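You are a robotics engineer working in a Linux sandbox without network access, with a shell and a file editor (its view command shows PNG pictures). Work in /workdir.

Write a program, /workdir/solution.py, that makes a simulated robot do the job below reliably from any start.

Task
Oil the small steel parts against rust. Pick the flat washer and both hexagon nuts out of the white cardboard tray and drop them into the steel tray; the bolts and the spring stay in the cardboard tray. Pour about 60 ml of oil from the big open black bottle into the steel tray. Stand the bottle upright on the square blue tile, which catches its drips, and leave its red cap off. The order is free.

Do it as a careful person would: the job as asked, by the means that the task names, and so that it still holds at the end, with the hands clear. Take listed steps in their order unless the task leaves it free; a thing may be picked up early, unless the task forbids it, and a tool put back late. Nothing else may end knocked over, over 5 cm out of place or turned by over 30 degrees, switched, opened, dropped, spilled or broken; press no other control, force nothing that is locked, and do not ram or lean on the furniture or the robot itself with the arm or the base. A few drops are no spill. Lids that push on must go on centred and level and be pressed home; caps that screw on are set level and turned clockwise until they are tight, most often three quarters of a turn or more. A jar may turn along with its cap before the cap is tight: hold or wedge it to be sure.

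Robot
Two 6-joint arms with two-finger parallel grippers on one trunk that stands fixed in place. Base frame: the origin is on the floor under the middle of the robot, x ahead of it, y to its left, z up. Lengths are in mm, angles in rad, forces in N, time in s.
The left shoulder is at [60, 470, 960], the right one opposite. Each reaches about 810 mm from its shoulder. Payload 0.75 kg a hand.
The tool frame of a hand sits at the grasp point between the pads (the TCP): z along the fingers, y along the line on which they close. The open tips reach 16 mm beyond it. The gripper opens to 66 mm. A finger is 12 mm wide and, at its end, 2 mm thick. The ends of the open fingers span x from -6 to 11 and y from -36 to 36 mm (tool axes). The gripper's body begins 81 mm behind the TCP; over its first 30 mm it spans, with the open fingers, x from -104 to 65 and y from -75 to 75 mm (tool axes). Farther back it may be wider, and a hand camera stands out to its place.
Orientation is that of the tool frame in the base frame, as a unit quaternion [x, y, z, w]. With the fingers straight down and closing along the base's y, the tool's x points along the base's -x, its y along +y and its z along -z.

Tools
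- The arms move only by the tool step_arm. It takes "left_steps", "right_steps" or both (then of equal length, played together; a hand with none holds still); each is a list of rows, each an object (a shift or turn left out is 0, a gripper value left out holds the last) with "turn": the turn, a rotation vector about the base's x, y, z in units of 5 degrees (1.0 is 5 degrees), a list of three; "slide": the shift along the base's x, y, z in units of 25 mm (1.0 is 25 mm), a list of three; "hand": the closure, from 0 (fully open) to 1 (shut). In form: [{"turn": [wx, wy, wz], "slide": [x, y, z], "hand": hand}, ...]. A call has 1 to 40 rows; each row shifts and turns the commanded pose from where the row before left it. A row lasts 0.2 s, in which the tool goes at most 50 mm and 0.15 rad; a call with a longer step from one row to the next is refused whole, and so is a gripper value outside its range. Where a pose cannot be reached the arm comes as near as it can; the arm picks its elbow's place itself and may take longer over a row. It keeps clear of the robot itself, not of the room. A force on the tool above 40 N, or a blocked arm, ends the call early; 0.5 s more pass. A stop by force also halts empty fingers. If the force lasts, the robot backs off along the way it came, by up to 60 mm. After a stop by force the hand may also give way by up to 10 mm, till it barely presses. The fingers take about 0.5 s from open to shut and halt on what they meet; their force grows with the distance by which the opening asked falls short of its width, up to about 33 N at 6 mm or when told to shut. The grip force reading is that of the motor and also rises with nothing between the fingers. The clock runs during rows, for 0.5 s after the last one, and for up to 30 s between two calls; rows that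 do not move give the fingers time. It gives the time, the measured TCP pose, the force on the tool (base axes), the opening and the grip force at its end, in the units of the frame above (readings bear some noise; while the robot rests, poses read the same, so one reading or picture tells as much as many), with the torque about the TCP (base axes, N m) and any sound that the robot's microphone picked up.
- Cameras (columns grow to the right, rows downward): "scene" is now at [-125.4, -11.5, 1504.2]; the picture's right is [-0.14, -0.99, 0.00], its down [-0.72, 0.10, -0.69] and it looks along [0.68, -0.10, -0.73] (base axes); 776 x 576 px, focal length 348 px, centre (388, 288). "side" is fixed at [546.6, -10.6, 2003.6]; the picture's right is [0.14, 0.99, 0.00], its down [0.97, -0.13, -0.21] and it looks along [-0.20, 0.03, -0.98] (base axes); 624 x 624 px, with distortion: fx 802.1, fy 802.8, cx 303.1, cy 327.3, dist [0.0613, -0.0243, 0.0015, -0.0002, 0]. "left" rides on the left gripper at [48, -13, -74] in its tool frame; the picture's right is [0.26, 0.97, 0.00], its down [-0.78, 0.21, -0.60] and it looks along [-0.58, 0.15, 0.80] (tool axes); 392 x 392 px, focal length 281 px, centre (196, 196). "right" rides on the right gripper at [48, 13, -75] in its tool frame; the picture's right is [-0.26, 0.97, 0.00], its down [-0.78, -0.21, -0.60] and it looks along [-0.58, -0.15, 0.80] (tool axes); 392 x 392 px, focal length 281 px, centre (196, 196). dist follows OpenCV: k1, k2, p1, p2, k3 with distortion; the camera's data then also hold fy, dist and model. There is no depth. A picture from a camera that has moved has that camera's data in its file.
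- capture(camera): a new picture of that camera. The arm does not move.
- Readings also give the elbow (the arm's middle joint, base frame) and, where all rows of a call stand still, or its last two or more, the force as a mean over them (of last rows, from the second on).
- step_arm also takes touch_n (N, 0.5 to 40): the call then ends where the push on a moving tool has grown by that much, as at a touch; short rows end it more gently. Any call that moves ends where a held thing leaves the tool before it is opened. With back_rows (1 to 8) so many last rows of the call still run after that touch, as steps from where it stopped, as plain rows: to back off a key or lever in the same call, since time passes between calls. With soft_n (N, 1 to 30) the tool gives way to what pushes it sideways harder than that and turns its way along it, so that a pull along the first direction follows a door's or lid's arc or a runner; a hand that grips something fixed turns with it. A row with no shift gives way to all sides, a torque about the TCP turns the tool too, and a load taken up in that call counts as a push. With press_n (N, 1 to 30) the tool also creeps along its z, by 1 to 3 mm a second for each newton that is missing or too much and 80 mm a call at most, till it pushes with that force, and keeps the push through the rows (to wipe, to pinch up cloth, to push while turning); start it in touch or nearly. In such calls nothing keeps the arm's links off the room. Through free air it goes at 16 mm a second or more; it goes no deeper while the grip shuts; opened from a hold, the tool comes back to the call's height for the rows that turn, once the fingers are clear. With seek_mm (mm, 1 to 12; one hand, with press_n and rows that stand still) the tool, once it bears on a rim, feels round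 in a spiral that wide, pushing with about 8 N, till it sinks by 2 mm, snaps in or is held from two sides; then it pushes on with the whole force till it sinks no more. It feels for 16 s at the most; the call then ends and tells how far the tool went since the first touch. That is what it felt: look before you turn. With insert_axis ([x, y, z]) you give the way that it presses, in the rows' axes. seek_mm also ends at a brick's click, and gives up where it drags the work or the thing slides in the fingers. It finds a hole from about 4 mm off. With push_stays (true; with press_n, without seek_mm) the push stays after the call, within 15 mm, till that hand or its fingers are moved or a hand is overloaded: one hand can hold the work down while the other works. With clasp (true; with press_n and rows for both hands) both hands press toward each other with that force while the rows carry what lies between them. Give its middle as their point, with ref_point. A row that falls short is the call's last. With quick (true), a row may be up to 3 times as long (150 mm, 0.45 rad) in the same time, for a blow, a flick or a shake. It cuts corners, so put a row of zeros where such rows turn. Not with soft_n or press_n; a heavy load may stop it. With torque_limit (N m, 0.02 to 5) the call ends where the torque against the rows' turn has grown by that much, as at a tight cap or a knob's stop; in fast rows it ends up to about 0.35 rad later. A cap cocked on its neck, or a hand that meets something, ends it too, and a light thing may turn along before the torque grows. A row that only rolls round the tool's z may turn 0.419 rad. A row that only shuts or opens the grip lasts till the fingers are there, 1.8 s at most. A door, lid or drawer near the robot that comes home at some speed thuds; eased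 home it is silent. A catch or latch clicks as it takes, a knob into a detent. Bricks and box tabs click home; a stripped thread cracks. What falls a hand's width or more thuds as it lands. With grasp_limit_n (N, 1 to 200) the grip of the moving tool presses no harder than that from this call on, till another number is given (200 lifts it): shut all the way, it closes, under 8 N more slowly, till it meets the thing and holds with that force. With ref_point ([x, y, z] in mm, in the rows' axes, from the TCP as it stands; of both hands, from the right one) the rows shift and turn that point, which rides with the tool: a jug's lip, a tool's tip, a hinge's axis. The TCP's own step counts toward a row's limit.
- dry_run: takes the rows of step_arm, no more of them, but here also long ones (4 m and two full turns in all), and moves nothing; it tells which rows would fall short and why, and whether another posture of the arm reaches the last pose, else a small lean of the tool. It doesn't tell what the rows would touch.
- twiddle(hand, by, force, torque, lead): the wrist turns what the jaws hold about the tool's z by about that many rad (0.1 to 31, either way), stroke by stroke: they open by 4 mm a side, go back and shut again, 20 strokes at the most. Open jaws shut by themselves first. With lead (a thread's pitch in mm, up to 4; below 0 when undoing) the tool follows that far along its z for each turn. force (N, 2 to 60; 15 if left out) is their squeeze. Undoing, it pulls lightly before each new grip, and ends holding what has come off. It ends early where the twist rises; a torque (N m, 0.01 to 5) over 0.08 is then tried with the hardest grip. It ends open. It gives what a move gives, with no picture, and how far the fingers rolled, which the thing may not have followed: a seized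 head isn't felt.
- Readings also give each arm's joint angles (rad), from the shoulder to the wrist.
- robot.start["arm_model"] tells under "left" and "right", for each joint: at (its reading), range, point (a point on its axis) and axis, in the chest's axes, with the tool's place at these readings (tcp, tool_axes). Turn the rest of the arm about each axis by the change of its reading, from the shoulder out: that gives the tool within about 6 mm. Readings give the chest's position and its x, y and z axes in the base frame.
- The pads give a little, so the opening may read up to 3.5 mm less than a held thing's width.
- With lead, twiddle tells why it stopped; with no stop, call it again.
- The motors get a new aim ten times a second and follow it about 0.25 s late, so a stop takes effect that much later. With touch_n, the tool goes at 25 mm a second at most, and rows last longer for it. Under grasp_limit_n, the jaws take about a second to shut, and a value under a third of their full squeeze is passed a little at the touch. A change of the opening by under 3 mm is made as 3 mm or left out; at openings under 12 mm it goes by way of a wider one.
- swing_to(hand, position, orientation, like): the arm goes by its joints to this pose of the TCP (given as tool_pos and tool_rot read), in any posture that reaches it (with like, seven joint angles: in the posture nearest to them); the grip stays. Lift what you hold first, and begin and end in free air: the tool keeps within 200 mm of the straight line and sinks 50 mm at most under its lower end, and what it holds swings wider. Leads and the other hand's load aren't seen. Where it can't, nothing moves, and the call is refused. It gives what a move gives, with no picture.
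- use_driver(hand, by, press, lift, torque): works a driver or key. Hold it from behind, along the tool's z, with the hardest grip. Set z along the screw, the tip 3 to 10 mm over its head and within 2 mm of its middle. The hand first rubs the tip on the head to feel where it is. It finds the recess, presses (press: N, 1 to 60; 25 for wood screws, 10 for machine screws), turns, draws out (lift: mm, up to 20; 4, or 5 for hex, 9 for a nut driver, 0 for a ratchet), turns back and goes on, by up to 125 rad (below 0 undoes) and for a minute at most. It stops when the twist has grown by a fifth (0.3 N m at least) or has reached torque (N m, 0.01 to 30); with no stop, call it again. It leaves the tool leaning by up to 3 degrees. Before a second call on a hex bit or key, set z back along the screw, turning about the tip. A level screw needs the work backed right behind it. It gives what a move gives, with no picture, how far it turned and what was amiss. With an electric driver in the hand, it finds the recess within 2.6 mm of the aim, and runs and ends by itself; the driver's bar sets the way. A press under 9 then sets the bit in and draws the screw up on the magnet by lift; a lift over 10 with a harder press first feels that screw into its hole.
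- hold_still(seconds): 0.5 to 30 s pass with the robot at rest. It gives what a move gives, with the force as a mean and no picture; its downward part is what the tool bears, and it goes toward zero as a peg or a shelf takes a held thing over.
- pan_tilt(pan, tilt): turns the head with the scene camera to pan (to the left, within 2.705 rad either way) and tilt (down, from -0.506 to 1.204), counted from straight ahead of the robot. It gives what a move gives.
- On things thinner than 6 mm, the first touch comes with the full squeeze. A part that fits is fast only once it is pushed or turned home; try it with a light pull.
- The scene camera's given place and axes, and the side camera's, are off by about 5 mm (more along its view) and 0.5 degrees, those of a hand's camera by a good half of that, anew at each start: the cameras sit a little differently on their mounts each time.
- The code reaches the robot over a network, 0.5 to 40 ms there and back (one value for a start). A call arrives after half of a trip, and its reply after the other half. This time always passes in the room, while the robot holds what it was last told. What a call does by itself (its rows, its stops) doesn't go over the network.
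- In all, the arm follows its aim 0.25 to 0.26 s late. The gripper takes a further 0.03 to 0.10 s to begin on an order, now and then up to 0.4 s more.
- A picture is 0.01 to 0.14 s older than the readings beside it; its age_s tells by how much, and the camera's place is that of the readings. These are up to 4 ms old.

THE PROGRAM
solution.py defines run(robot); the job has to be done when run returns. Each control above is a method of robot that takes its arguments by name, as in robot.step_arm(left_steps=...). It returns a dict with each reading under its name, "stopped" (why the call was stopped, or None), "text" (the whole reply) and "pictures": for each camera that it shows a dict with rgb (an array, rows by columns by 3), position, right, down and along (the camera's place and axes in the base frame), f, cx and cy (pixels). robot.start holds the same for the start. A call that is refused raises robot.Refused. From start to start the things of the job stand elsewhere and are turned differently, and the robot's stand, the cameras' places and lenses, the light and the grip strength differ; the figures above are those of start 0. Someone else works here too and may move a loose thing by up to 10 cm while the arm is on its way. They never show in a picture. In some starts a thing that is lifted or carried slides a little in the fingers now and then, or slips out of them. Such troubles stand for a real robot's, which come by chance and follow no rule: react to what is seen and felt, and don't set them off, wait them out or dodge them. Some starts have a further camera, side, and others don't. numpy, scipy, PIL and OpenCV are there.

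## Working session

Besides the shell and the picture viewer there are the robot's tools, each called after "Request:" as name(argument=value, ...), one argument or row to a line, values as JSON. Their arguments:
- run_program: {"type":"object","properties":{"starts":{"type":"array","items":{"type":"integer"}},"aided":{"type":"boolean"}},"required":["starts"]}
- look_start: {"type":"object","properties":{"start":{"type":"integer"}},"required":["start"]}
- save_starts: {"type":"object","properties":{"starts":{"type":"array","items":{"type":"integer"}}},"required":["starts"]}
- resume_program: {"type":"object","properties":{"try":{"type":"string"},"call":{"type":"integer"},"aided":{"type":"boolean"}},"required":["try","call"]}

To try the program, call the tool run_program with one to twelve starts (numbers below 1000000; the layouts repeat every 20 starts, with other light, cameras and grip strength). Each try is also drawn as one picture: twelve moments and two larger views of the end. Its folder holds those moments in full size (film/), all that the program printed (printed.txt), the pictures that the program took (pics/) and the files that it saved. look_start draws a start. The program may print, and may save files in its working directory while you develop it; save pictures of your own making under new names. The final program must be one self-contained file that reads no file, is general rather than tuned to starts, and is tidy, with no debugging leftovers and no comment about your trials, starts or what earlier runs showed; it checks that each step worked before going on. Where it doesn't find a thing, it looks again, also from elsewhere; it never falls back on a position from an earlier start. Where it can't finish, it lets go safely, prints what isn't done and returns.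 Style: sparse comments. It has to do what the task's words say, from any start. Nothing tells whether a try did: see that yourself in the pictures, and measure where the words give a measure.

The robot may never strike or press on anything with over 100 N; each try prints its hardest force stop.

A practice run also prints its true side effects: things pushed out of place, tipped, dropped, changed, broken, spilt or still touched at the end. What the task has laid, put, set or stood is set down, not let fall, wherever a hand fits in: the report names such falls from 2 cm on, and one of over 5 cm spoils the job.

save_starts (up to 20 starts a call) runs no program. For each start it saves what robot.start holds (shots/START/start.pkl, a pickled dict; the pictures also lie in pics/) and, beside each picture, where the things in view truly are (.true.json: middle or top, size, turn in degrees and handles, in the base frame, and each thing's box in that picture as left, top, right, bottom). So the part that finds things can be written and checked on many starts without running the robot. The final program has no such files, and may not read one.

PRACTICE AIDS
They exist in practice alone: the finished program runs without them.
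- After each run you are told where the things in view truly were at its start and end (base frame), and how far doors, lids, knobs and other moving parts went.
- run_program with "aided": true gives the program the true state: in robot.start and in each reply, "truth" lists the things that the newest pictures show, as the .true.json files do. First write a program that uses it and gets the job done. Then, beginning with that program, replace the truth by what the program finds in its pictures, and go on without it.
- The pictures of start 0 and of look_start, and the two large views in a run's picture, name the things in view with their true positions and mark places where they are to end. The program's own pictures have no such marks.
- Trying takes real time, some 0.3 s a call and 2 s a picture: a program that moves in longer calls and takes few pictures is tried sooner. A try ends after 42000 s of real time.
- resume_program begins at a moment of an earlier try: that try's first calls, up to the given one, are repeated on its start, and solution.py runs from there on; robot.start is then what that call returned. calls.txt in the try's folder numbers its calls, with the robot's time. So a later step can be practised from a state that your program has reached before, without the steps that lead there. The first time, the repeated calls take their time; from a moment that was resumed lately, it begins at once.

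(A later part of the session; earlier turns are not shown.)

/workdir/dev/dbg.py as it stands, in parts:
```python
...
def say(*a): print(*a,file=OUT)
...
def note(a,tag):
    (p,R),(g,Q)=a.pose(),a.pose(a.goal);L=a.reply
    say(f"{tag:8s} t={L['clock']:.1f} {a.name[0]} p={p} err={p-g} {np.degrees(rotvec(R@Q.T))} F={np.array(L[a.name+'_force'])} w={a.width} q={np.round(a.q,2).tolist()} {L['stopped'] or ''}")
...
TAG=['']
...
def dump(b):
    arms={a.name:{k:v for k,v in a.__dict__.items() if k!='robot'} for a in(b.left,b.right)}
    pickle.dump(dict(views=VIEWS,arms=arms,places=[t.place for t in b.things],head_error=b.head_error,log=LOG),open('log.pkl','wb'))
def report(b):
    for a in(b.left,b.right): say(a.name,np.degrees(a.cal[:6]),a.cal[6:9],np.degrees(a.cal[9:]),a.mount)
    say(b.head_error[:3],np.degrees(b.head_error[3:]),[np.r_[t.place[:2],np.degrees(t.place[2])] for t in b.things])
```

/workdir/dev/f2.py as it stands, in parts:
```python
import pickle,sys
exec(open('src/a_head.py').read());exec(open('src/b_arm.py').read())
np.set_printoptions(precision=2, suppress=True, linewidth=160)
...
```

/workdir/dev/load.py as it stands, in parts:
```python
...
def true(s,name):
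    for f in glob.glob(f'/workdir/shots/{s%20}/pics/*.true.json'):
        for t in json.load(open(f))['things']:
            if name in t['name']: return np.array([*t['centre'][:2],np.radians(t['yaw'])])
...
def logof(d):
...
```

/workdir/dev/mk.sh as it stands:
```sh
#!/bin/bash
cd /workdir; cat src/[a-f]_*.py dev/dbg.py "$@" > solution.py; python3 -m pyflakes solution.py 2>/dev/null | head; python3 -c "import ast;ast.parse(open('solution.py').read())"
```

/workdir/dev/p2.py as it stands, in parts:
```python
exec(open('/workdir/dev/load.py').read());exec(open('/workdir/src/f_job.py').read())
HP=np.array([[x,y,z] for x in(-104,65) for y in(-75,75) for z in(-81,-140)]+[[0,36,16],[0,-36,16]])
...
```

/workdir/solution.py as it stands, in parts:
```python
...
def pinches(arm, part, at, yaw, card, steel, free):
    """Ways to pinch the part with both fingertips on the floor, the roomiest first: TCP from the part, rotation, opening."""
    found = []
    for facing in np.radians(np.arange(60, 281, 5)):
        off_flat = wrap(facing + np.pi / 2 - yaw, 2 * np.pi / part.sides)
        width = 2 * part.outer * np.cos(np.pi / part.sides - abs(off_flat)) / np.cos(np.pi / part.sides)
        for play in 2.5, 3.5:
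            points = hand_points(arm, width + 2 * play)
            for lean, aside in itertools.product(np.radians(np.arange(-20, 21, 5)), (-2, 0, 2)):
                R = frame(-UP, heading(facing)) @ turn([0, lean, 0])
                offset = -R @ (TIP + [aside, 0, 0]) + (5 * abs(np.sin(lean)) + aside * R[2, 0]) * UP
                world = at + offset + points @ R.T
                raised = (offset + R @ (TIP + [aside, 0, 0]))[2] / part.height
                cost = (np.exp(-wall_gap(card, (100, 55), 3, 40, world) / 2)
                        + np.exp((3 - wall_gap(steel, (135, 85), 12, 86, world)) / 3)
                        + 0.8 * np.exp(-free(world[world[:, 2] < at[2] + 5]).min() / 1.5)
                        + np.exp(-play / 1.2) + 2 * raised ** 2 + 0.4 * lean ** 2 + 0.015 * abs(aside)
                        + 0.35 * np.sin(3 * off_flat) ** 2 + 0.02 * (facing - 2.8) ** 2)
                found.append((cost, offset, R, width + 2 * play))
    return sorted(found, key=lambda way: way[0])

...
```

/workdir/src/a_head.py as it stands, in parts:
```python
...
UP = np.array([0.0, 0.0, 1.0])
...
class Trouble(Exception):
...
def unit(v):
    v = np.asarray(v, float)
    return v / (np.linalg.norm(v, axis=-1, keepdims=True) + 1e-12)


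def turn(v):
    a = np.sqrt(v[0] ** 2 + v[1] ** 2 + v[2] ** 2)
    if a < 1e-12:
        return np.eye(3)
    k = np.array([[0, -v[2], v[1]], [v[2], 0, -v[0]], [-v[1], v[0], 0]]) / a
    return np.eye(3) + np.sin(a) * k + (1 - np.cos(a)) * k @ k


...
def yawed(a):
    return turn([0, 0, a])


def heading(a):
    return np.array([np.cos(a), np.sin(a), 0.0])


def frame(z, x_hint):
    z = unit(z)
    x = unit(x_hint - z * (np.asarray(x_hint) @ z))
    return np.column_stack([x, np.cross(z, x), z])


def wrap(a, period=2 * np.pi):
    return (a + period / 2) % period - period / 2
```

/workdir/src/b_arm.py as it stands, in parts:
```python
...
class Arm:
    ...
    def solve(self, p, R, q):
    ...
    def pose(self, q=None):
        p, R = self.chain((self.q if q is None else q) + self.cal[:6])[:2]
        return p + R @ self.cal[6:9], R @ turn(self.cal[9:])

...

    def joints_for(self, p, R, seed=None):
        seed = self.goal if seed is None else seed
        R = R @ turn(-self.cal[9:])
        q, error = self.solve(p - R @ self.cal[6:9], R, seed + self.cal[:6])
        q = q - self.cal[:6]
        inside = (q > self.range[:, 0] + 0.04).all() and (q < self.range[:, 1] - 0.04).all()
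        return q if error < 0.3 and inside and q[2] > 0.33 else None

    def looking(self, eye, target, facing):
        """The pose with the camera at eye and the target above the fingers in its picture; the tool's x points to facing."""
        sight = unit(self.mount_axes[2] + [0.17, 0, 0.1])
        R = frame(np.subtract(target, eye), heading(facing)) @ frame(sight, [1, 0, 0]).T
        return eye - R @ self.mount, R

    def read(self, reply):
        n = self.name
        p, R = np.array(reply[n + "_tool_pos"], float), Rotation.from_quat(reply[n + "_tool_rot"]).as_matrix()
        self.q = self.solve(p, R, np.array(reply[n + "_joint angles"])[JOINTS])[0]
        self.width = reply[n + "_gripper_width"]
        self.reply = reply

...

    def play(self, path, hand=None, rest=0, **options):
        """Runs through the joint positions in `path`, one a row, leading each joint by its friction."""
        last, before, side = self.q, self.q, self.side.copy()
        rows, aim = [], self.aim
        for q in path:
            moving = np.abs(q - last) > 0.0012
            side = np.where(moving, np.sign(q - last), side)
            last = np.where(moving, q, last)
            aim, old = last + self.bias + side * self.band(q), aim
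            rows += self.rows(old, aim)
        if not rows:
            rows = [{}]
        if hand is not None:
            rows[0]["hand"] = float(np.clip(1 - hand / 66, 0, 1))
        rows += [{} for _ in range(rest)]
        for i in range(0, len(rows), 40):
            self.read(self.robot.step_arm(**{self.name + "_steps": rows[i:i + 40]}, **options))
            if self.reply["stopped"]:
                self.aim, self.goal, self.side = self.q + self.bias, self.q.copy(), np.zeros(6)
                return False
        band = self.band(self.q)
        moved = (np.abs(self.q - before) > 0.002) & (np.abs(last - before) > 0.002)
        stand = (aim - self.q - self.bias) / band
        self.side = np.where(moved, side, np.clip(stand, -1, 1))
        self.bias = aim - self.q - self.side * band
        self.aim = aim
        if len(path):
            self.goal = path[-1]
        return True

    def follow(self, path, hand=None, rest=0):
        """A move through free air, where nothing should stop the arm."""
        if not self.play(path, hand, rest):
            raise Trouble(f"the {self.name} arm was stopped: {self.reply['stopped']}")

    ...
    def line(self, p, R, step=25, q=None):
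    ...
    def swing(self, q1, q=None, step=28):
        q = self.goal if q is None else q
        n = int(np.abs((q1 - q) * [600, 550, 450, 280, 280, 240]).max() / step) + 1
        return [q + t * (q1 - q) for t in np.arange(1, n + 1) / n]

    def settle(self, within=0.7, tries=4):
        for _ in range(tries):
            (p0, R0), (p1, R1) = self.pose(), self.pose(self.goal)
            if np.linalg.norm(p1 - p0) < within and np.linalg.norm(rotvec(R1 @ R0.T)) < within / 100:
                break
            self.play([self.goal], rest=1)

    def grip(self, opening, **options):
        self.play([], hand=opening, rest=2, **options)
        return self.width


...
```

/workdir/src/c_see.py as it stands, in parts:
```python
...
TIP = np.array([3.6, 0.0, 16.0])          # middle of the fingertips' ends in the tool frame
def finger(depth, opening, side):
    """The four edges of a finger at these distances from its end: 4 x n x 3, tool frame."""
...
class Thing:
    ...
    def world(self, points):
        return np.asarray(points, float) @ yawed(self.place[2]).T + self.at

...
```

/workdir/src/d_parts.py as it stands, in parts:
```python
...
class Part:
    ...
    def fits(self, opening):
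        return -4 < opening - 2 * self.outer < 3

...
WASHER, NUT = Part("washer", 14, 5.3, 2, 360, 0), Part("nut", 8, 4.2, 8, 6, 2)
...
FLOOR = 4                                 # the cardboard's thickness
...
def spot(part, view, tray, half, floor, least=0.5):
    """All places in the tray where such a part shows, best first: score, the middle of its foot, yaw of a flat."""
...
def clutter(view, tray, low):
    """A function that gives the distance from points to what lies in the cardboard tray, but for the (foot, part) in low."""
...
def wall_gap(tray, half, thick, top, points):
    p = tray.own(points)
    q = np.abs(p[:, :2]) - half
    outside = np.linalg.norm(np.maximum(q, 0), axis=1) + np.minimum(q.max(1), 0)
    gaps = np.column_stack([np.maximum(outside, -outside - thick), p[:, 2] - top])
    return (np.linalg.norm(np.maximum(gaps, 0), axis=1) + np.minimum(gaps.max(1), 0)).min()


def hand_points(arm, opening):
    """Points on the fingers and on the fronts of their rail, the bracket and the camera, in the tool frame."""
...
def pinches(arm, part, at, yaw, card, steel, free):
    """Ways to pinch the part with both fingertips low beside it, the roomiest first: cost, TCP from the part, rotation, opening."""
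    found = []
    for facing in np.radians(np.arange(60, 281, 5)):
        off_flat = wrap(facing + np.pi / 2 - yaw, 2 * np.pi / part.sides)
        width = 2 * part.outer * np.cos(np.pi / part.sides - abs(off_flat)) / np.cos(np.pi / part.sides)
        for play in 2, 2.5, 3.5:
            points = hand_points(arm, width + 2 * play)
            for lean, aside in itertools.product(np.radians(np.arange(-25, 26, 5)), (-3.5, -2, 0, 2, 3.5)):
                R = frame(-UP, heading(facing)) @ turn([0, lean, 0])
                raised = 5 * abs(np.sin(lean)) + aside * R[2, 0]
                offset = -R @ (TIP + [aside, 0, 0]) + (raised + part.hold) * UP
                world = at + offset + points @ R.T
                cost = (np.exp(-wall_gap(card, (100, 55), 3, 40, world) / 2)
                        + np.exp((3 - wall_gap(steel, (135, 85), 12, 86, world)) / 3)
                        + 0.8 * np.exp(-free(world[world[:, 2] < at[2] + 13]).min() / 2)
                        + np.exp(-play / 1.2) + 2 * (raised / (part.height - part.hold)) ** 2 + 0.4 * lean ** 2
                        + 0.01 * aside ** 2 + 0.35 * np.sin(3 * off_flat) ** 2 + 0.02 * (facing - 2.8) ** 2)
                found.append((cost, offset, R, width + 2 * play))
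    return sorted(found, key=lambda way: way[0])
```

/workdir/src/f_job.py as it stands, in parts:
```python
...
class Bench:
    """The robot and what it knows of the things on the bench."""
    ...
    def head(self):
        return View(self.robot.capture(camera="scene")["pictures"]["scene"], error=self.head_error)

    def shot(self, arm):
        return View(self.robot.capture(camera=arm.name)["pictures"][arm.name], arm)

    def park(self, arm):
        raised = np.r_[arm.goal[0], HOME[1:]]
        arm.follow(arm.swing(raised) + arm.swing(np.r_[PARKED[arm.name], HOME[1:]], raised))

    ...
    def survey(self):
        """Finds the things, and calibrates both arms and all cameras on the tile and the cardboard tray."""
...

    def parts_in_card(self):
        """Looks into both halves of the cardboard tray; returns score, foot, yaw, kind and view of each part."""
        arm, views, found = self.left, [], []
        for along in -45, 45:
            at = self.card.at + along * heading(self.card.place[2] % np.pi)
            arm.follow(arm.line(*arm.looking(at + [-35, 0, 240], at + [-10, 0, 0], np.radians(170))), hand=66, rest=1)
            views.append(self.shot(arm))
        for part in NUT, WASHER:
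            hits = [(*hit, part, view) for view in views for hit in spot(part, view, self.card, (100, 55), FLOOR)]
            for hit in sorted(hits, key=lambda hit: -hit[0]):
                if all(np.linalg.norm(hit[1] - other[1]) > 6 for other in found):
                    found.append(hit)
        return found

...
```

View /workdir/v/m.png

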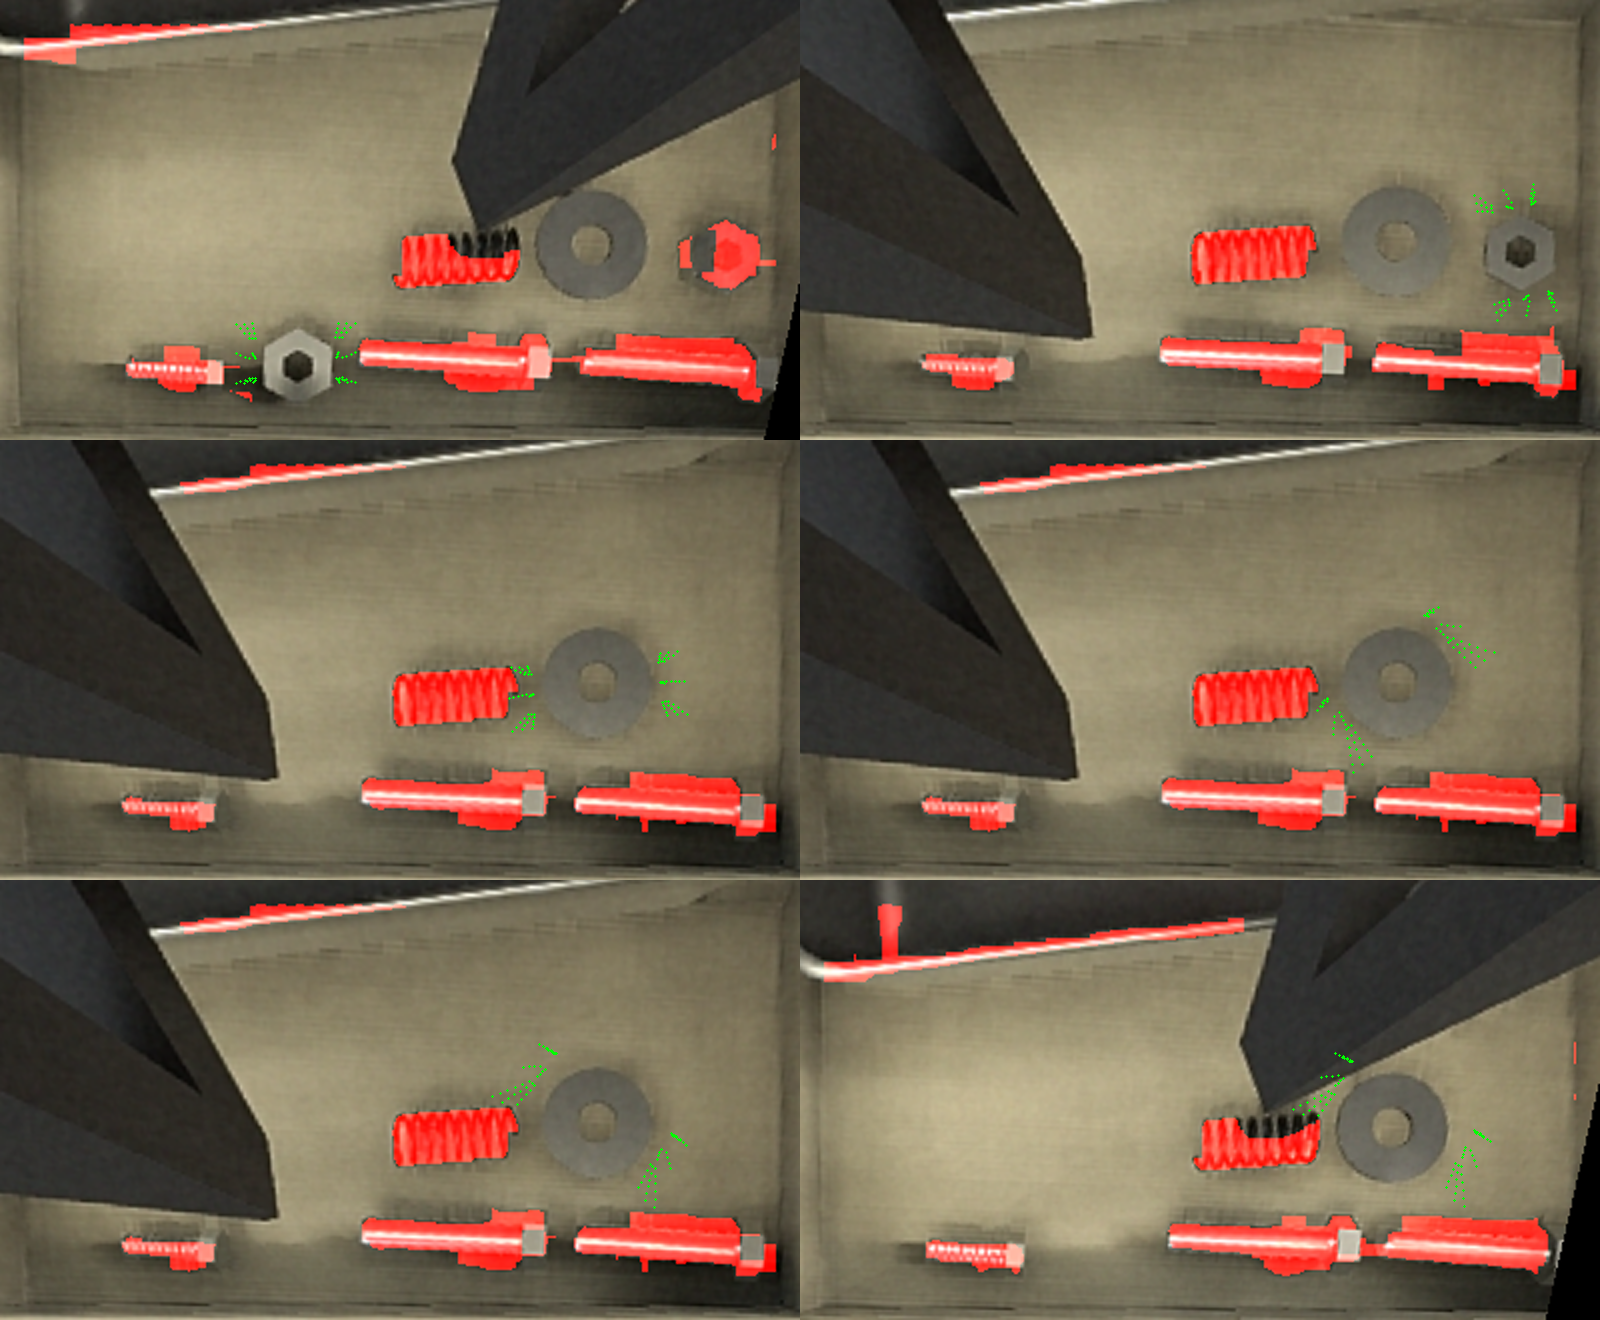

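```bash
cd /workdir; cat > dev/t9.py <<'E'
exec(open('/workdir/dev/load.py').read())
seen={}
for f in glob.glob('/workdir/shots/3/pics/*.true.json')+glob.glob('/workdir/shots/1/pics/*.true.json'):
    for t in json.load(open(f))['things']:
        if any(k in t['name'] for k in('bolt','spring','nut','washer')): seen[t['name']]=t
for t in seen.values(): print({k:v for k,v in t.items() if k!='box'})
E
python3 dev/t9.py
```

```text
{'name': 'M10 washer', 'centre': [320.0, 129.0, 915.0], 'size': [28.0, 28.0, 2.0], 'yaw': -83.0, 'tilt': 0, 'foot_top_z': [914.0, 916.0]}
{'name': 'M10 nut', 'centre': [313.0, 159.0, 918.0], 'size': [19.0, 16.0, 8.0], 'yaw': -86.0, 'tilt': 0, 'foot_top_z': [914.0, 922.0]}
{'name': 'M8 x 30 bolt', 'centre': [453.0, 129.0, 962.0], 'size': [35.0, 13.0, 15.0], 'yaw': 177.0, 'tilt': 0, 'foot_top_z': [954.0, 969.0]}
{'name': 'M8 x 40 bolt', 'centre': [287.0, 143.0, 921.0], 'size': [45.0, 13.0, 15.0], 'yaw': -80.0, 'tilt': 0, 'foot_top_z': [914.0, 929.0]}
```

```bash
cd /workdir; cat > dev/t9.py <<'E'
exec(open('/workdir/dev/load.py').read())
A,T,V,L=logof('012_start0');a=A['left'];card,steel=T[1:3]
card.place[:]=330,80,np.radians(96);steel.place[:]=490,80,0
W=lambda u,v:card.world([u,v,0])
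def cyl(p,a0,a1,r,z):
    ax=unit(a1-a0);Ln=np.linalg.norm(a1-a0);d=p-a0-[0,0,z];t=d@ax;s=np.linalg.norm(d-t[:,None]*ax,axis=1)-r;e=np.abs(t-Ln/2)-Ln/2
    return (np.hypot(np.maximum(s,0),np.maximum(e,0))+np.minimum(np.maximum(s,e),0)).min()
at=W(49.5,5.8)+[0,0,4];print(at)
def gaps(w):
    return cyl(w,W(-1,10),W(29,8.3),7,11),min(cyl(w,W(-9.5,33),W(30,35),4,10),cyl(w,W(30,35),W(36,35.3),7.5,11.5),cyl(w,W(44,36.5),W(85,38),4,10),cyl(w,W(85,38),W(91,38),7.5,11.5)),wall_gap(card,(100,55),3,40,w),wall_gap(steel,(135,85),12,86,w)
def pts(op,pad):
    e=np.array([finger(np.arange(0,97,1.5),op,s) for s in(-1,1)])
    f=np.concatenate([(e*(1-t)+np.roll(e,1,1)*t).reshape(-1,3) for t in np.arange(0,1,.125)])
    if pad: f=np.vstack([f,[[x,s*(op/2+y),16-d] for x in(-6,-4,-2) for s in(-1,1) for y in(0,2) for d in np.arange(0,16,1.5)]])
    return np.vstack([f,hand_points(a,op)])
for pad in(0,1):
  for facing in list(range(100,165,5))+list(range(200,265,5)):
    best=[]
    for play in(2,3,4,6):
        P=pts(28+2*play,pad)
        for lean in np.radians(np.arange(-30,31,5)):
            for aside in(-3.5,-2,0,2,3.5):
                R=frame(-UP,heading(np.radians(facing)))@turn([0,lean,0]);raised=5*abs(np.sin(lean))+aside*R[2,0]
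                if raised>0.7: continue
                w=at-R@(TIP+[aside,0,0])+raised*UP+P@R.T
                g=gaps(w);best.append((min(g[0],g[1],g[2]-.5,g[3]-2,play+1),play,round(np.degrees(lean)),aside,np.round(g,1)))
    b=max(best,key=lambda x:x[0]);print(pad,facing,round(b[0],1),*b[1:])
E
python3 dev/t9.py
```

```text
[319.06 128.62 914.  ]
0 100 -5.3 2 -25 3.5 [12.9  5.4  9.3 -3.3]
0 105 -4.5 2 -25 3.5 [11.4  4.8  7.2 -2.5]
0 110 -3.4 2 -25 3.5 [ 9.9  4.4  5.4 -1.4]
0 115 -2.0 2 -25 3.5 [ 8.4  4.1  4.  -0. ]
0 120 -0.4 2 -25 3.5 [7.  4.  2.8 1.6]
0 125 1.5 2 -25 3.5 [5.5 4.  2.1 3.5]
0 130 1.1 2 -25 3.5 [4.  4.2 1.6 5.7]
0 135 1.9 2 -20 3.5 [2.1 4.1 4.3 3.9]
0 140 0.9 2 -25 3.5 [ 1.6  3.5  1.4 10.7]
0 145 0.8 2 -25 3.5 [ 0.8  2.6  1.7 13.5]
0 150 -0.1 2 -25 3.5 [-0.1  1.4  2.2 16.5]
0 155 -0.5 2 -25 3.5 [-0.5  1.8  2.8 19.6]
0 160 -0.7 2 -25 3.5 [-0.7  2.8  3.5 22.7]
0 200 -2.2 2 -10 3.5 [-2.2 16.6 14.6  4.3]
0 205 -1.4 2 -10 3.5 [-1.4 14.9 14.2  1.8]
0 210 -1.0 6 -15 3.5 [-1.  10.9 11.   3.8]
0 215 0.2 4 -15 3.5 [ 0.3 10.1 10.1  2.2]
0 220 1.4 6 -20 3.5 [1.4 6.8 4.3 3.6]
0 225 1.9 2 -20 3.5 [2.  7.6 5.3 3.9]
0 230 1.0 2 -25 3.5 [2.  5.7 1.5 5.7]
0 235 0.8 2 -25 3.5 [3.4 5.1 1.3 3.5]
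0 240 -0.9 2 -25 3.5 [4.9 4.6 1.4 1.1]
0 245 -4.5 2 -20 3.5 [ 7.7  5.1  4.5 -2.5]
0 250 -5.1 2 -25 3.5 [ 8.1  4.1  2.5 -3.1]
0 255 -5.5 2 -25 3.5 [ 9.8  4.   3.5 -3.5]
0 260 -6.4 2 -20 3.5 [12.5  4.7  6.8 -4.4]
1 100 -5.3 2 -25 3.5 [ 9.1  4.9  9.3 -3.3]
1 105 -4.5 2 -25 3.5 [ 7.4  4.8  7.2 -2.5]
1 110 -3.4 2 -25 3.5 [ 5.7  4.4  5.4 -1.4]
1 115 -2.0 2 -25 3.5 [ 4.1  4.1  4.  -0. ]
1 120 -0.4 2 -25 3.5 [2.8 4.  2.8 1.6]
1 125 1.1 2 -25 3.5 [1.1 4.  2.1 3.5]
1 130 0.3 2 -25 3.5 [0.3 4.2 1.6 5.7]
1 135 -0.3 2 -25 3.5 [-0.3  4.2  1.3  8.1]
1 140 -0.7 2 -25 3.5 [-0.7  3.5  1.4 10.7]
1 145 -0.9 2 -25 3.5 [-0.9  2.6  1.7 13.5]
1 150 -1.0 2 -25 3.5 [-1.   1.4  2.2 16.5]
1 155 -0.8 2 -25 3.5 [-0.8  1.8  2.8 17.6]
1 160 -0.7 2 -25 3.5 [-0.7  2.8  3.5 18.6]
1 200 -2.2 2 -10 3.5 [-2.2 16.6 14.6  4.3]
1 205 -1.4 2 -10 3.5 [-1.4 14.9 14.2  1.8]
1 210 -1.0 6 -15 3.5 [-1.  10.9 11.   3.8]
1 215 0.2 4 -15 3.5 [ 0.3 10.1 10.1  2.2]
1 220 1.4 6 -20 3.5 [1.4 6.8 4.3 3.6]
1 225 1.9 2 -20 3.5 [2.  7.6 5.3 3.9]
1 230 1.0 2 -25 3.5 [2.  5.7 1.5 5.7]
1 235 0.8 2 -25 3.5 [3.4 5.1 1.3 3.5]
1 240 -0.9 2 -25 3.5 [4.9 4.6 1.4 1.1]
1 245 -4.5 2 -20 3.5 [ 7.7  5.1  4.5 -2.5]
1 250 -5.1 2 -25 3.5 [ 8.1  4.1  2.5 -3.1]
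1 255 -5.5 2 -25 3.5 [ 9.8  4.   3.5 -3.5]
1 260 -6.4 2 -20 3.5 [12.5  4.7  6.8 -4.4]
```

```bash
cd /workdir; python3 - <<'E'
s=open('src/b_arm.py').read()
a=s.index('    def joints_for');b=s.index('    def looking')
s=s[:a]+'''    def joints_for(self, p, R, seed=None):
        seed = self.goal if seed is None else seed
        R = R @ turn(-self.cal[9:])
        q, error = self.solve(p - R @ self.cal[6:9], R, seed + self.cal[:6])
        q = q - self.cal[:6]
        inside = (q > self.range[:, 0] + 0.04).all() and (q < self.range[:, 1] - 0.04).all()
        return q if error < 0.3 and inside and q[2] > 0.33 and q[4] > 0.2 else None

    def posture(self, p, R):
        """Joints for a pose that may lie far from the present one."""
        for roll in 0, -2, 2:
            q = self.joints_for(p, R, np.array([self.goal[0], 0.2, 1.4, 0, 1.3, roll]))
            if q is not None:
                return q

'''+s[b:]
s=s.replace('''    def play(self, path, hand=None, rest=0, **options):''','''    def play(self, path, hand=None, rest=0, lead=True, **options):''')
s=s.replace('''            moving = np.abs(q - last) > 0.0012
            side = np.where(moving, np.sign(q - last), side)''','''            moving = np.abs(q - last) > 0.0012 * lead
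            side = np.where(moving & lead, np.sign(q - last), side)''')
s=s.replace("moved = (np.abs(self.q - before) > 0.002) &","moved = lead & (np.abs(self.q - before) > 0.002) &")
a=s.index('    def settle');b=s.index('    def grip')
s=s[:a]+'''    def creep(self, p, R):
        """A short step that makes up part of the last one's error; returns how far the tool is then from p."""
        q = self.line(p, R, 1000)[-1]
        if not self.play([q - 0.4 * (self.goal - self.q)], rest=1, lead=False):
            raise Trouble(f"the {self.name} arm was stopped: {self.reply['stopped']}")
        self.goal = q
        return self.pose()[0] - p

'''+s[b:]
open('src/b_arm.py','w').write(s)

s=open('src/d_parts.py').read()
s=s.replace("at[2] + 13]).min() / 2)","at[2] + 7]).min() / 1.5)").replace("np.arange(-25, 26, 5)), (-3.5, -2, 0, 2, 3.5))","np.arange(-20, 21, 5)), (-2, 0, 2))").replace("for play in 2, 2.5, 3.5:","for play in 2.5, 3.5:").replace("0.4 * lean ** 2","0.8 * lean ** 2")
open('src/d_parts.py','w').write(s)

s=open('src/f_job.py').read()
a=s.index('    def parts_in_card')
s=s[:a]+'''    def look(self, arm, eye, target, facings):
        """A picture from the arm's camera at eye, with the first of the headings (degrees) that can be reached."""
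        for facing in facings:
            q = arm.posture(*arm.looking(eye, target, np.radians(facing)))
            if q is not None:
                arm.follow(arm.swing(q), hand=66, rest=1)
                return self.shot(arm)
        raise Trouble(f"the {arm.name} camera cannot get to {np.round(eye)}")

    def parts_in_card(self):
        """Looks into both halves of the cardboard tray; returns score, foot, yaw, kind and view of each part."""
        views, found = [], []
        for along in -45, 45:
            at = self.card.at + along * heading(self.card.place[2] % np.pi)
            views.append(self.look(self.left, at + [-35, 0, 240], at + [-10, 0, 0], (185, 205, 225, 245)))
        for part in NUT, WASHER:
            hits = [(*hit, part, view) for view in views for hit in spot(part, view, self.card, (100, 55), FLOOR)]
            for hit in sorted(hits, key=lambda hit: -hit[0]):
                if all(np.linalg.norm(hit[1] - other[1]) > 6 for other in found):
                    found.append(hit)
        return found

    def pinch(self, at, yaw, part, free):
        """Picks the part up; returns whether it is between the fingers, which end above the trays."""
        arm = self.left
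        for cost, offset, R, opening in pinches(arm, part, at, yaw, self.card, self.steel, free)[:200]:
            above = arm.posture(at + offset - 125 * R[:, 2], R)
            if cost < 3 and above is not None and arm.joints_for(at + offset, R, above) is not None:
                break
        else:
            raise Trouble(f"the fingers have no room round a {part.name}")
        say('pinch',part.name,at,round(cost,2),np.degrees(np.arctan2(R[1,0],R[0,0])).round(),R[:,2]*100,round(opening,1))

        def short(distance):
            return at + offset - distance * R[:, 2], R

        def descend(*distances):
            for distance in distances:
                error = arm.creep(*short(distance))
                note(arm,f'd{distance}')
                if error[2] > 3 and distance < 12 or error[2] > 1.5 and distance < 0:
                    break
            return distance + error[2]

        arm.follow(arm.swing(above), hand=opening - 7 * (part is WASHER))
        arm.follow(arm.line(*short(36), 15), rest=1)
        note(arm,'hover')
        seen = [hit[1] for hit in spot(part, self.shot(arm), self.card, (100, 55), FLOOR) if np.linalg.norm(hit[1] - at) < 5]
        say('seen',[s-at for s in seen])
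        if seen:
            at = seen[0]
            descend(30, 24, 19, 15, 11, 8, 5)
            self.shot(arm)
            if part is WASHER:
                # Its neighbours would wedge the fingers up off the floor: nudge them aside.
                arm.grip(opening + 7)
                arm.grip(opening)
                note(arm,'spread');self.shot(arm)
                height = descend(3, 1.5, 0, -1, -2, -3)
            else:
                height = descend(2.5, 0)
            self.shot(arm)
            if height < 0.55 * part.height:
                arm.grip(0)
                note(arm,'grip');self.shot(arm)
                if not part.fits(arm.width):
                    arm.grip(opening)
        clear = arm.line(*short(40), 6)
        arm.follow(clear + arm.line(*short(125), 20, clear[-1]), rest=1)
        note(arm,'lifted');self.shot(arm)
        return bool(seen) and part.fits(arm.width)

    def drop(self, part, spot_number):
        """Lets the held part go a little above the steel tray's floor; returns whether it was held until then."""
        arm = self.left
        x, y = [(-80, -30), (-80, 5), (-50, -15)][spot_number % 3]
        at = self.steel.at + yawed(wrap(self.steel.place[2], np.pi)) @ [x, y, 0]
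        R = frame(0.3 * unit((at - arm.shoulder) * [1, 1, 0]) - UP, arm.pose()[1][:, 0])
        above = at - R @ TIP + 120 * UP
        arm.play(arm.line(above, R, 20))
        if part.fits(arm.width):
            arm.play(arm.line(above - 56 * UP, R, 12), rest=1)
        held = part.fits(arm.width)
        note(arm,'drop');self.shot(arm)
        arm.grip(2 * part.outer + 10)
        self.shot(arm)
        arm.follow(arm.line(above, R))
        return held

    def move_parts(self):
        done = 0
        for _ in range(6):
            found = self.parts_in_card()
            say([(round(h[0],2),h[3].name,h[1]) for h in found])
            if not found:
                break
            _, at, yaw, part, view = found[0]
            low = [(at, part)] + [(hit[1], WASHER) for hit in found if hit[3] is WASHER]
            if self.pinch(at, yaw, part, clutter(view, self.card, low)):
                done += self.drop(part, done)
        say('done',done)
'''
open('src/f_job.py','w').write(s)
E
cat > dev/e8.py <<'E'
def run(robot):
    b=Bench(robot);l,r=b.left,b.right
    try:
        b.survey();report(b);note(l,'done')
        TAG[0]='parts'
        b.look(l,b.card.at+[-40,60,330],b.card.at,(185,205,225))
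        b.move_parts()
        TAG[0]='steel'
        b.look(l,b.steel.at+[-110,20,260],b.steel.at+[-60,0,44],(205,225,245,265));note(l,'steel')
        b.look(l,b.steel.at+[-140,60,230],b.steel.at+[-60,0,44],(205,225,245,265));note(l,'steel')
        b.look(l,b.card.at+[-40,60,330],b.card.at,(185,205,225))
        b.park(l)
        b.head()
    except Trouble as e: say('TROUBLE',e)
    finally: dump(b)
E
python3 dev/t8.py; dev/mk.sh dev/e8.py
cat > dev/t10.py <<'E'
exec(open('/workdir/dev/load.py').read())
A,T,V,L=logof('012_start3');a=A['left'];card,steel=T[1:3];a.goal=np.array([.8,-.45,1.33,0,2.05,0])
for off in([0,0,0],[0,50,0],[50,50,0]):
  C=card.at+off;S=steel.at+off
  for eye,tg in [(C+[-40,60,330],C),(C+[-30,-45,240],C+[-5,-45,0]),(C+[-40,45,240],C+[-15,45,0]),(S+[-110,20,260],S+[-60,0,44]),(S+[-140,60,230],S+[-60,0,44])]:
    for f in(185,205,225,245,265):
        p,R=a.looking(eye,tg,np.radians(f));q=a.posture(p,R)
        if q is not None: print(off,eye,f,q,p+R@TIP);break
    else: print(off,eye,'none')
E
python3 dev/t10.py
```

```text
[83, 84, 112, 114, 146, 147, 170, 172, 195, 196, 220, 222]
   nut cost 0.39 facing 185 z [-0.09 -0.01 -1.  ] tip [1.98 0.17 2.44] op 21.1 card 7.9 steel 13.2 parts 0.6 [0.83 0.46 1.34 0.15 1.41 0.87] 0.9
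   nut cost 1.06 facing 70 z [ 0.06  0.16 -0.98] tip [-0.67 -1.85  2.87] op 21.7 card 2.9 steel 5.4 parts 1.5 [ 0.77  0.27  1.66 -0.1   1.33 -1.13] 0.9
   washer cost 0.68 facing 180 z [ 0.09 -0.   -1.  ] tip [-1.99  0.    0.44] op 33.0 card 13.7 steel 12.4 parts -0.0 [0.74 0.25 1.69 0.01 1.17 0.73] 0.9
   washer cost 1.06 facing 150 z [ 0.3  -0.17 -0.94] tip [ 1.63 -0.94  1.71] op 33.0 card 4.8 steel 10.8 parts 0.8 [ 0.76  0.1   1.93 -0.05  0.81  0.27] 0.9
   washer cost 1.24 facing 215 z [ 0.28  0.2  -0.94] tip [1.54 1.08 1.71] op 35.0 card 6.2 steel 6.9 parts -2.4 [ 0.88  0.27  1.69 -0.3   1.21  1.6 ] 0.9
   washer cost 0.93 facing 170 z [ 0.17 -0.03 -0.98] tip [ 1.94 -0.34  0.87] op 33.0 card 10.7 steel 11.0 parts -1.6 [ 0.76  0.2   1.75 -0.04  1.07  0.6 ] 0.9
[0, 0, 0] [ 286.51  138.59 1240.  ] 185 [0.72 0.22 1.04 0.48 1.81 0.92] [ 304.14  121.71 1142.17]
[0, 0, 0] [ 296.51   33.59 1150.  ] 185 [0.89 0.58 0.74 0.36 1.82 1.07] [ 312.65   34.49 1050.48]
[0, 0, 0] [ 286.51  123.59 1150.  ] 185 [0.78 0.25 1.27 0.34 1.67 0.9 ] [ 302.65  124.49 1050.48]
[0, 0, 0] [ 376.   99. 1170.] 185 [0.69 0.58 0.65 0.34 1.82 0.87] [ 404.21   90.97 1073.53]
[0, 0, 0] [ 346.  139. 1140.] 185 [0.65 0.21 1.36 0.42 1.27 0.64] [ 389.45  111.92 1053.13]
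[0, 50, 0] [ 286.51  188.59 1240.  ] 185 [0.63 0.1  1.21 0.48 1.81 0.81] [ 304.14  171.71 1142.17]
[0, 50, 0] [ 296.51   83.59 1150.  ] 185 [0.82 0.39 1.06 0.35 1.72 0.97] [ 312.65   84.49 1050.48]
[0, 50, 0] [ 286.51  173.59 1150.  ] 185 [0.69 0.13 1.44 0.34 1.66 0.8 ] [ 302.65  174.49 1050.48]
[0, 50, 0] [ 376.  149. 1170.] 185 [0.61 0.41 0.94 0.34 1.74 0.75] [ 404.21  140.97 1073.53]
[0, 50, 0] [ 346.  189. 1140.] 185 [0.55 0.11 1.5  0.45 1.28 0.53] [ 389.45  161.92 1053.13]
[50, 50, 0] [ 336.51  188.59 1240.  ] 185 [0.56 0.26 0.97 0.49 1.9  0.79] [ 354.14  171.71 1142.17]
[50, 50, 0] [ 346.51   83.59 1150.  ] 185 [0.75 0.57 0.77 0.36 1.86 0.94] [ 362.65   84.49 1050.48]
[50, 50, 0] [ 336.51  173.59 1150.  ] 185 [0.62 0.27 1.24 0.33 1.74 0.75] [ 352.65  174.49 1050.48]
[50, 50, 0] [ 426.  149. 1170.] 185 [0.55 0.68 0.47 0.36 1.95 0.77] [ 454.21  140.97 1073.53]
[50, 50, 0] [ 396.  189. 1140.] 185 [0.49 0.26 1.28 0.46 1.36 0.5 ] [ 439.45  161.92 1053.13]
```

Request:
run_program(
  starts=[3,5,1,6],
  aided=true,
)

```text
start 3: the program ran to its end; ended at 191 s after 130 calls; force stops 0; side effects: none; picture: runs/015_start3/film.png
truly, at the start (base frame, mm): M10 washer middle [320.0, 129.0, 915.0], turned -83.0 degrees; steel parts tray middle [490.0, 80.0, 973.0], turned 180.0 degrees; M10 nut middle [313.0, 159.0, 918.0], turned -86.0 degrees; motor oil bottle middle [511.0, -106.0, 1021.0], turned -72.0 degrees; wall tile middle [346.0, -198.0, 914.0], turned 169.0 degrees; front catch of the bit case middle [367.0, 338.0, 1166.0], turned to -0.0 degrees (shut 0.0, open 80.0); bit case middle [450.0, 374.0, 1052.0], turned -90.0 degrees; oil filter middle [350.0, 590.0, 945.0], turned -180.0 degrees; bit case lid middle [450.0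, 309.0, 1033.0], turned to -0.0 degrees (shut 0.0, open 88.0); rear catch of the bit case middle [533.0, 338.0, 1166.0], turned to -0.0 degrees (shut 0.0, open 80.0); planter trough middle [548.0, -470.0, 985.0], turned -90.0 degrees; threadlock bottle middle [350.0, 700.0, 945.0], turned -180.0 degrees; lid middle [400.0, 260.0, 921.0], turned -180.0 degrees; brake pad middle [470.0, 647.0, 915.0], turned -180.0 degrees; M8 x 30 bolt middle [453.0, 129.0, 962.0], turned 177.0 degrees; grease tin middle [350.0, 850.0, 957.0], turned -180.0 degrees
truly, at the end (base frame, mm): M10 washer middle [443.0, 66.0, 955.0], turned -77.0 degrees; steel parts tray middle [488.0, 79.0, 973.0], turned -180.0 degrees; M10 nut middle [405.0, 47.0, 958.0], turned -91.0 degrees; M10 nut middle [409.0, 82.0, 958.0], turned -84.0 degrees; motor oil bottle middle [511.0, -106.0, 1021.0], turned -72.0 degrees; wall tile middle [346.0, -198.0, 914.0], turned 169.0 degrees; front catch of the bit case middle [367.0, 338.0, 1166.0], turned to -0.0 degrees (shut 0.0, open 80.0); bit case middle [450.0, 374.0, 1052.0], turned -90.0 degrees; bit case lid middle [450.0, 309.0, 1033.0], turned to -0.0 degrees (shut 0.0, open 88.0); rear catch of the bit case middle [533.0, 338.0, 1166.0], turned to -0.0 degrees (shut 0.0, open 80.0); lid middle [400.0, 260.0, 921.0], turned -180.0 degrees; M8 x 40 bolt middle [287.0, 140.0, 921.0], turned -79.0 degrees; planter trough middle [548.0, -470.0, 985.0], turned -90.0 degrees; M8 x 40 bolt middle [295.0, 87.0, 921.0], turned -80.0 degrees; oil filter middle [350.0, 590.0, 945.0], turned -180.0 degrees; 30 mm spring middle [320.0, 80.0, 921.0], turned -87.0 degrees
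truly, parts that move: front catch of the bit case turns from 0 (shut) to 80 (open) degrees: -0 at the start, -0 to -0 on the way, -0 at the end; bit case lid turns from 0 (shut) to 88 (open) degrees: -0 at the start, -0 to -0 on the way, -0 at the end; rear catch of the bit case turns from 0 (shut) to 80 (open) degrees: -0 at the start, -0 to -0 on the way, -0 at the end; far bench drawer slides from 0 (shut) to 416 (open) mm: 0 at the start, 0 to 0 on the way, 0 at the end; stickered bench drawer slides from 0 (shut) to 416 (open) mm: 0 at the start, 0 to 0 on the way, 0 at the end

start 5: the program ran to its end; ended at 188 s after 130 calls; force stops 0; side effects: none; picture: runs/015_start5/film.png
truly, at the start (base frame, mm): M10 washer middle [320.0, 179.0, 915.0], turned -83.0 degrees; steel parts tray middle [490.0, 130.0, 973.0], turned 180.0 degrees; M10 nut middle [297.0, 101.0, 918.0], turned -85.0 degrees; M10 nut middle [313.0, 209.0, 918.0], turned -86.0 degrees; motor oil bottle middle [493.0, -70.0, 1021.0], turned -86.0 degrees; wall tile middle [313.0, -128.0, 914.0], turned 76.0 degrees; front catch of the bit case middle [367.0, 388.0, 1166.0], turned to -0.0 degrees (shut 0.0, open 80.0); bit case lid middle [450.0, 359.0, 1033.0], turned to -0.0 degrees (shut 0.0, open 88.0); M8 x 40 bolt middle [287.0, 193.0, 921.0], turned -80.0 degrees; M8 x 40 bolt middle [295.0, 139.0, 921.0], turned -80.0 degrees; 30 mm spring middle [319.0, 143.0, 921.0], turned -88.0 degrees; cardboard parts tray middle [330.0, 130.0, 930.0], turned -84.0 degrees; M8 x 30 bolt middle [453.0, 179.0, 962.0], turned 177.0 degrees; rear catch of the bit case middle [533.0, 388.0, 1166.0], turned to -0.0 degrees (shut 0.0, open 80.0); planter trough middle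 [548.0, -420.0, 985.0], turned -90.0 degrees; lid middle [400.0, 310.0, 921.0], turned -180.0 degrees
truly, at the end (base frame, mm): M10 washer middle [444.0, 113.0, 955.0], turned -78.0 degrees; steel parts tray middle [488.0, 130.0, 973.0], turned -180.0 degrees; M10 nut middle [405.0, 134.0, 958.0], turned -89.0 degrees; M10 nut middle [407.0, 99.0, 958.0], turned -121.0 degrees; motor oil bottle middle [493.0, -70.0, 1021.0], turned -86.0 degrees; wall tile middle [313.0, -128.0, 914.0], turned 76.0 degrees; front catch of the bit case middle [367.0, 388.0, 1166.0], turned to -0.0 degrees (shut 0.0, open 80.0); bit case lid middle [450.0, 359.0, 1033.0], turned to -0.0 degrees (shut 0.0, open 88.0); bit case middle [450.0, 424.0, 1052.0], turned -90.0 degrees; rear catch of the bit case middle [533.0, 388.0, 1166.0], turned to -0.0 degrees (shut 0.0, open 80.0); M8 x 40 bolt middle [287.0, 190.0, 921.0], turned -79.0 degrees; lid middle [400.0, 310.0, 921.0], turned -180.0 degrees; M8 x 40 bolt middle [296.0, 140.0, 921.0], turned -81.0 degrees; 30 mm spring middle [321.0, 134.0, 921.0], turned -85.0 degrees; cardboard parts tray middle [331.0, 127.0, 930.0], turned -84.0 degrees; planter trough middle [548.0, -420.0, 985.0], turned -90.0 degrees
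truly, parts that move: front catch of the bit case turns from 0 (shut) to 80 (open) degrees: -0 at the start, -0 to -0 on the way, -0 at the end; bit case lid turns from 0 (shut) to 88 (open) degrees: -0 at the start, -0 to -0 on the way, -0 at the end; rear catch of the bit case turns from 0 (shut) to 80 (open) degrees: -0 at the start, -0 to -0 on the way, -0 at the end; far bench drawer slides from 0 (shut) to 416 (open) mm: 0 at the start, 0 to 0 on the way, 0 at the end; stickered bench drawer slides from 0 (shut) to 416 (open) mm: 0 at the start, 0 to 0 on the way, 0 at the end

start 1: the program ran to its end; ended at 250 s after 180 calls; force stops 0; side effects: none; picture: runs/015_start1/film.png
truly, at the start (base frame, mm): M10 washer middle [320.0, 129.0, 915.0], turned -83.0 degrees; steel parts tray middle [490.0, 80.0, 973.0], turned 180.0 degrees; M10 nut middle [297.0, 51.0, 918.0], turned -85.0 degrees; M10 nut middle [313.0, 159.0, 918.0], turned -86.0 degrees; motor oil bottle middle [500.0, -184.0, 1021.0], turned 161.0 degrees; wall tile middle [332.0, -167.0, 914.0], turned 168.0 degrees; front catch of the bit case middle [367.0, 338.0, 1166.0], turned to -0.0 degrees (shut 0.0, open 80.0); bit case middle [450.0, 374.0, 1052.0], turned -90.0 degrees; oil filter middle [350.0, 590.0, 945.0], turned -180.0 degrees; bit case lid middle [450.0, 309.0, 1033.0], turned to -0.0 degrees (shut 0.0, open 88.0); rear catch of the bit case middle [533.0, 338.0, 1166.0], turned to -0.0 degrees (shut 0.0, open 80.0); planter trough middle [548.0, -470.0, 985.0], turned -90.0 degrees; threadlock bottle middle [350.0, 700.0, 945.0], turned -180.0 degrees; lid middle [400.0, 260.0, 921.0], turned -180.0 degrees; brake pad middle [470.0, 647.0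, 915.0], turned -180.0 degrees; M8 x 40 bolt middle [287.0, 143.0, 921.0], turned -80.0 degrees
truly, at the end (base frame, mm): M10 washer middle [442.0, 62.0, 955.0], turned -75.0 degrees; steel parts tray middle [488.0, 80.0, 973.0], turned -180.0 degrees; M10 nut middle [407.0, 83.0, 958.0], turned -86.0 degrees; M10 nut middle [406.0, 48.0, 958.0], turned -117.0 degrees; motor oil bottle middle [500.0, -184.0, 1021.0], turned 161.0 degrees; wall tile middle [332.0, -167.0, 914.0], turned 168.0 degrees; front catch of the bit case middle [367.0, 338.0, 1166.0], turned to -0.0 degrees (shut 0.0, open 80.0); bit case middle [450.0, 374.0, 1052.0], turned -90.0 degrees; bit case lid middle [450.0, 309.0, 1033.0], turned to -0.0 degrees (shut 0.0, open 88.0); rear catch of the bit case middle [533.0, 338.0, 1166.0], turned to -0.0 degrees (shut 0.0, open 80.0); M8 x 40 bolt middle [287.0, 139.0, 921.0], turned -79.0 degrees; lid middle [400.0, 260.0, 921.0], turned -180.0 degrees; planter trough middle [548.0, -470.0, 985.0], turned -90.0 degrees; M8 x 40 bolt middle [294.0, 87.0, 921.0], turned -80.0 degrees; 30 mm spring middle [321.0, 81.0, 921.0], turned -85.0 degrees; oil filter middle [350.0, 590.0, 945.0], turned -180.0 degrees
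truly, parts that move: front catch of the bit case turns from 0 (shut) to 80 (open) degrees: -0 at the start, -0 to -0 on the way, -0 at the end; bit case lid turns from 0 (shut) to 88 (open) degrees: -0 at the start, -0 to -0 on the way, -0 at the end; rear catch of the bit case turns from 0 (shut) to 80 (open) degrees: -0 at the start, -0 to -0 on the way, -0 at the end; far bench drawer slides from 0 (shut) to 416 (open) mm: 0 at the start, 0 to 0 on the way, 0 at the end; stickered bench drawer slides from 0 (shut) to 416 (open) mm: 0 at the start, 0 to 0 on the way, 0 at the end

start 6: the program ran to its end; ended at 191 s after 130 calls; force stops 0; side effects: none; picture: runs/015_start6/film.png
truly, at the start (base frame, mm): M10 washer middle [320.0, 129.0, 915.0], turned -83.0 degrees; steel parts tray middle [490.0, 80.0, 973.0], turned 180.0 degrees; M10 nut middle [297.0, 51.0, 918.0], turned -85.0 degrees; M10 nut middle [313.0, 159.0, 918.0], turned -86.0 degrees; motor oil bottle middle [541.0, -194.0, 1021.0], turned 76.0 degrees; wall tile middle [322.0, -220.0, 914.0], turned -163.0 degrees; front catch of the bit case middle [367.0, 338.0, 1166.0], turned to -0.0 degrees (shut 0.0, open 80.0); bit case middle [450.0, 374.0, 1052.0], turned -90.0 degrees; bit case lid middle [450.0, 309.0, 1033.0], turned to -0.0 degrees (shut 0.0, open 88.0); oil filter middle [350.0, 590.0, 945.0], turned -180.0 degrees; rear catch of the bit case middle [533.0, 338.0, 1166.0], turned to -0.0 degrees (shut 0.0, open 80.0); planter trough middle [548.0, -470.0, 985.0], turned -90.0 degrees; threadlock bottle middle [350.0, 700.0, 945.0], turned -180.0 degrees; lid middle [400.0, 260.0, 921.0], turned -180.0 degrees; brake pad middle [470.0, 647.0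, 915.0], turned -180.0 degrees; M8 x 40 bolt middle [287.0, 143.0, 921.0], turned -80.0 degrees
truly, at the end (base frame, mm): M10 washer middle [444.0, 66.0, 955.0], turned -78.0 degrees; steel parts tray middle [488.0, 80.0, 973.0], turned -180.0 degrees; M10 nut middle [411.0, 48.0, 958.0], turned -85.0 degrees; M10 nut middle [411.0, 86.0, 958.0], turned -86.0 degrees; motor oil bottle middle [541.0, -194.0, 1021.0], turned 76.0 degrees; wall tile middle [322.0, -220.0, 914.0], turned -163.0 degrees; front catch of the bit case middle [367.0, 338.0, 1166.0], turned to -0.0 degrees (shut 0.0, open 80.0); bit case middle [450.0, 374.0, 1052.0], turned -90.0 degrees; bit case lid middle [450.0, 309.0, 1033.0], turned to -0.0 degrees (shut 0.0, open 88.0); rear catch of the bit case middle [533.0, 338.0, 1166.0], turned to -0.0 degrees (shut 0.0, open 80.0); lid middle [400.0, 260.0, 921.0], turned -180.0 degrees; M8 x 40 bolt middle [288.0, 139.0, 921.0], turned -79.0 degrees; planter trough middle [548.0, -470.0, 985.0], turned -90.0 degrees; M8 x 40 bolt middle [296.0, 87.0, 921.0], turned -80.0 degrees; oil filter middle [350.0, 590.0, 945.0], turned -180.0 degrees; 30 mm spring middle [321.0, 81.0, 921.0], turned -86.0 degrees
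truly, parts that move: front catch of the bit case turns from 0 (shut) to 80 (open) degrees: -0 at the start, -0 to -0 on the way, -0 at the end; bit case lid turns from 0 (shut) to 88 (open) degrees: -0 at the start, -0 to -0 on the way, -0 at the end; rear catch of the bit case turns from 0 (shut) to 80 (open) degrees: -0 at the start, -0 to -0 on the way, -0 at the end; far bench drawer slides from 0 (shut) to 416 (open) mm: 0 at the start, 0 to 0 on the way, 0 at the end; stickered bench drawer slides from 0 (shut) to 416 (open) mm: 0 at the start, 0 to 0 on the way, 0 at the end
```

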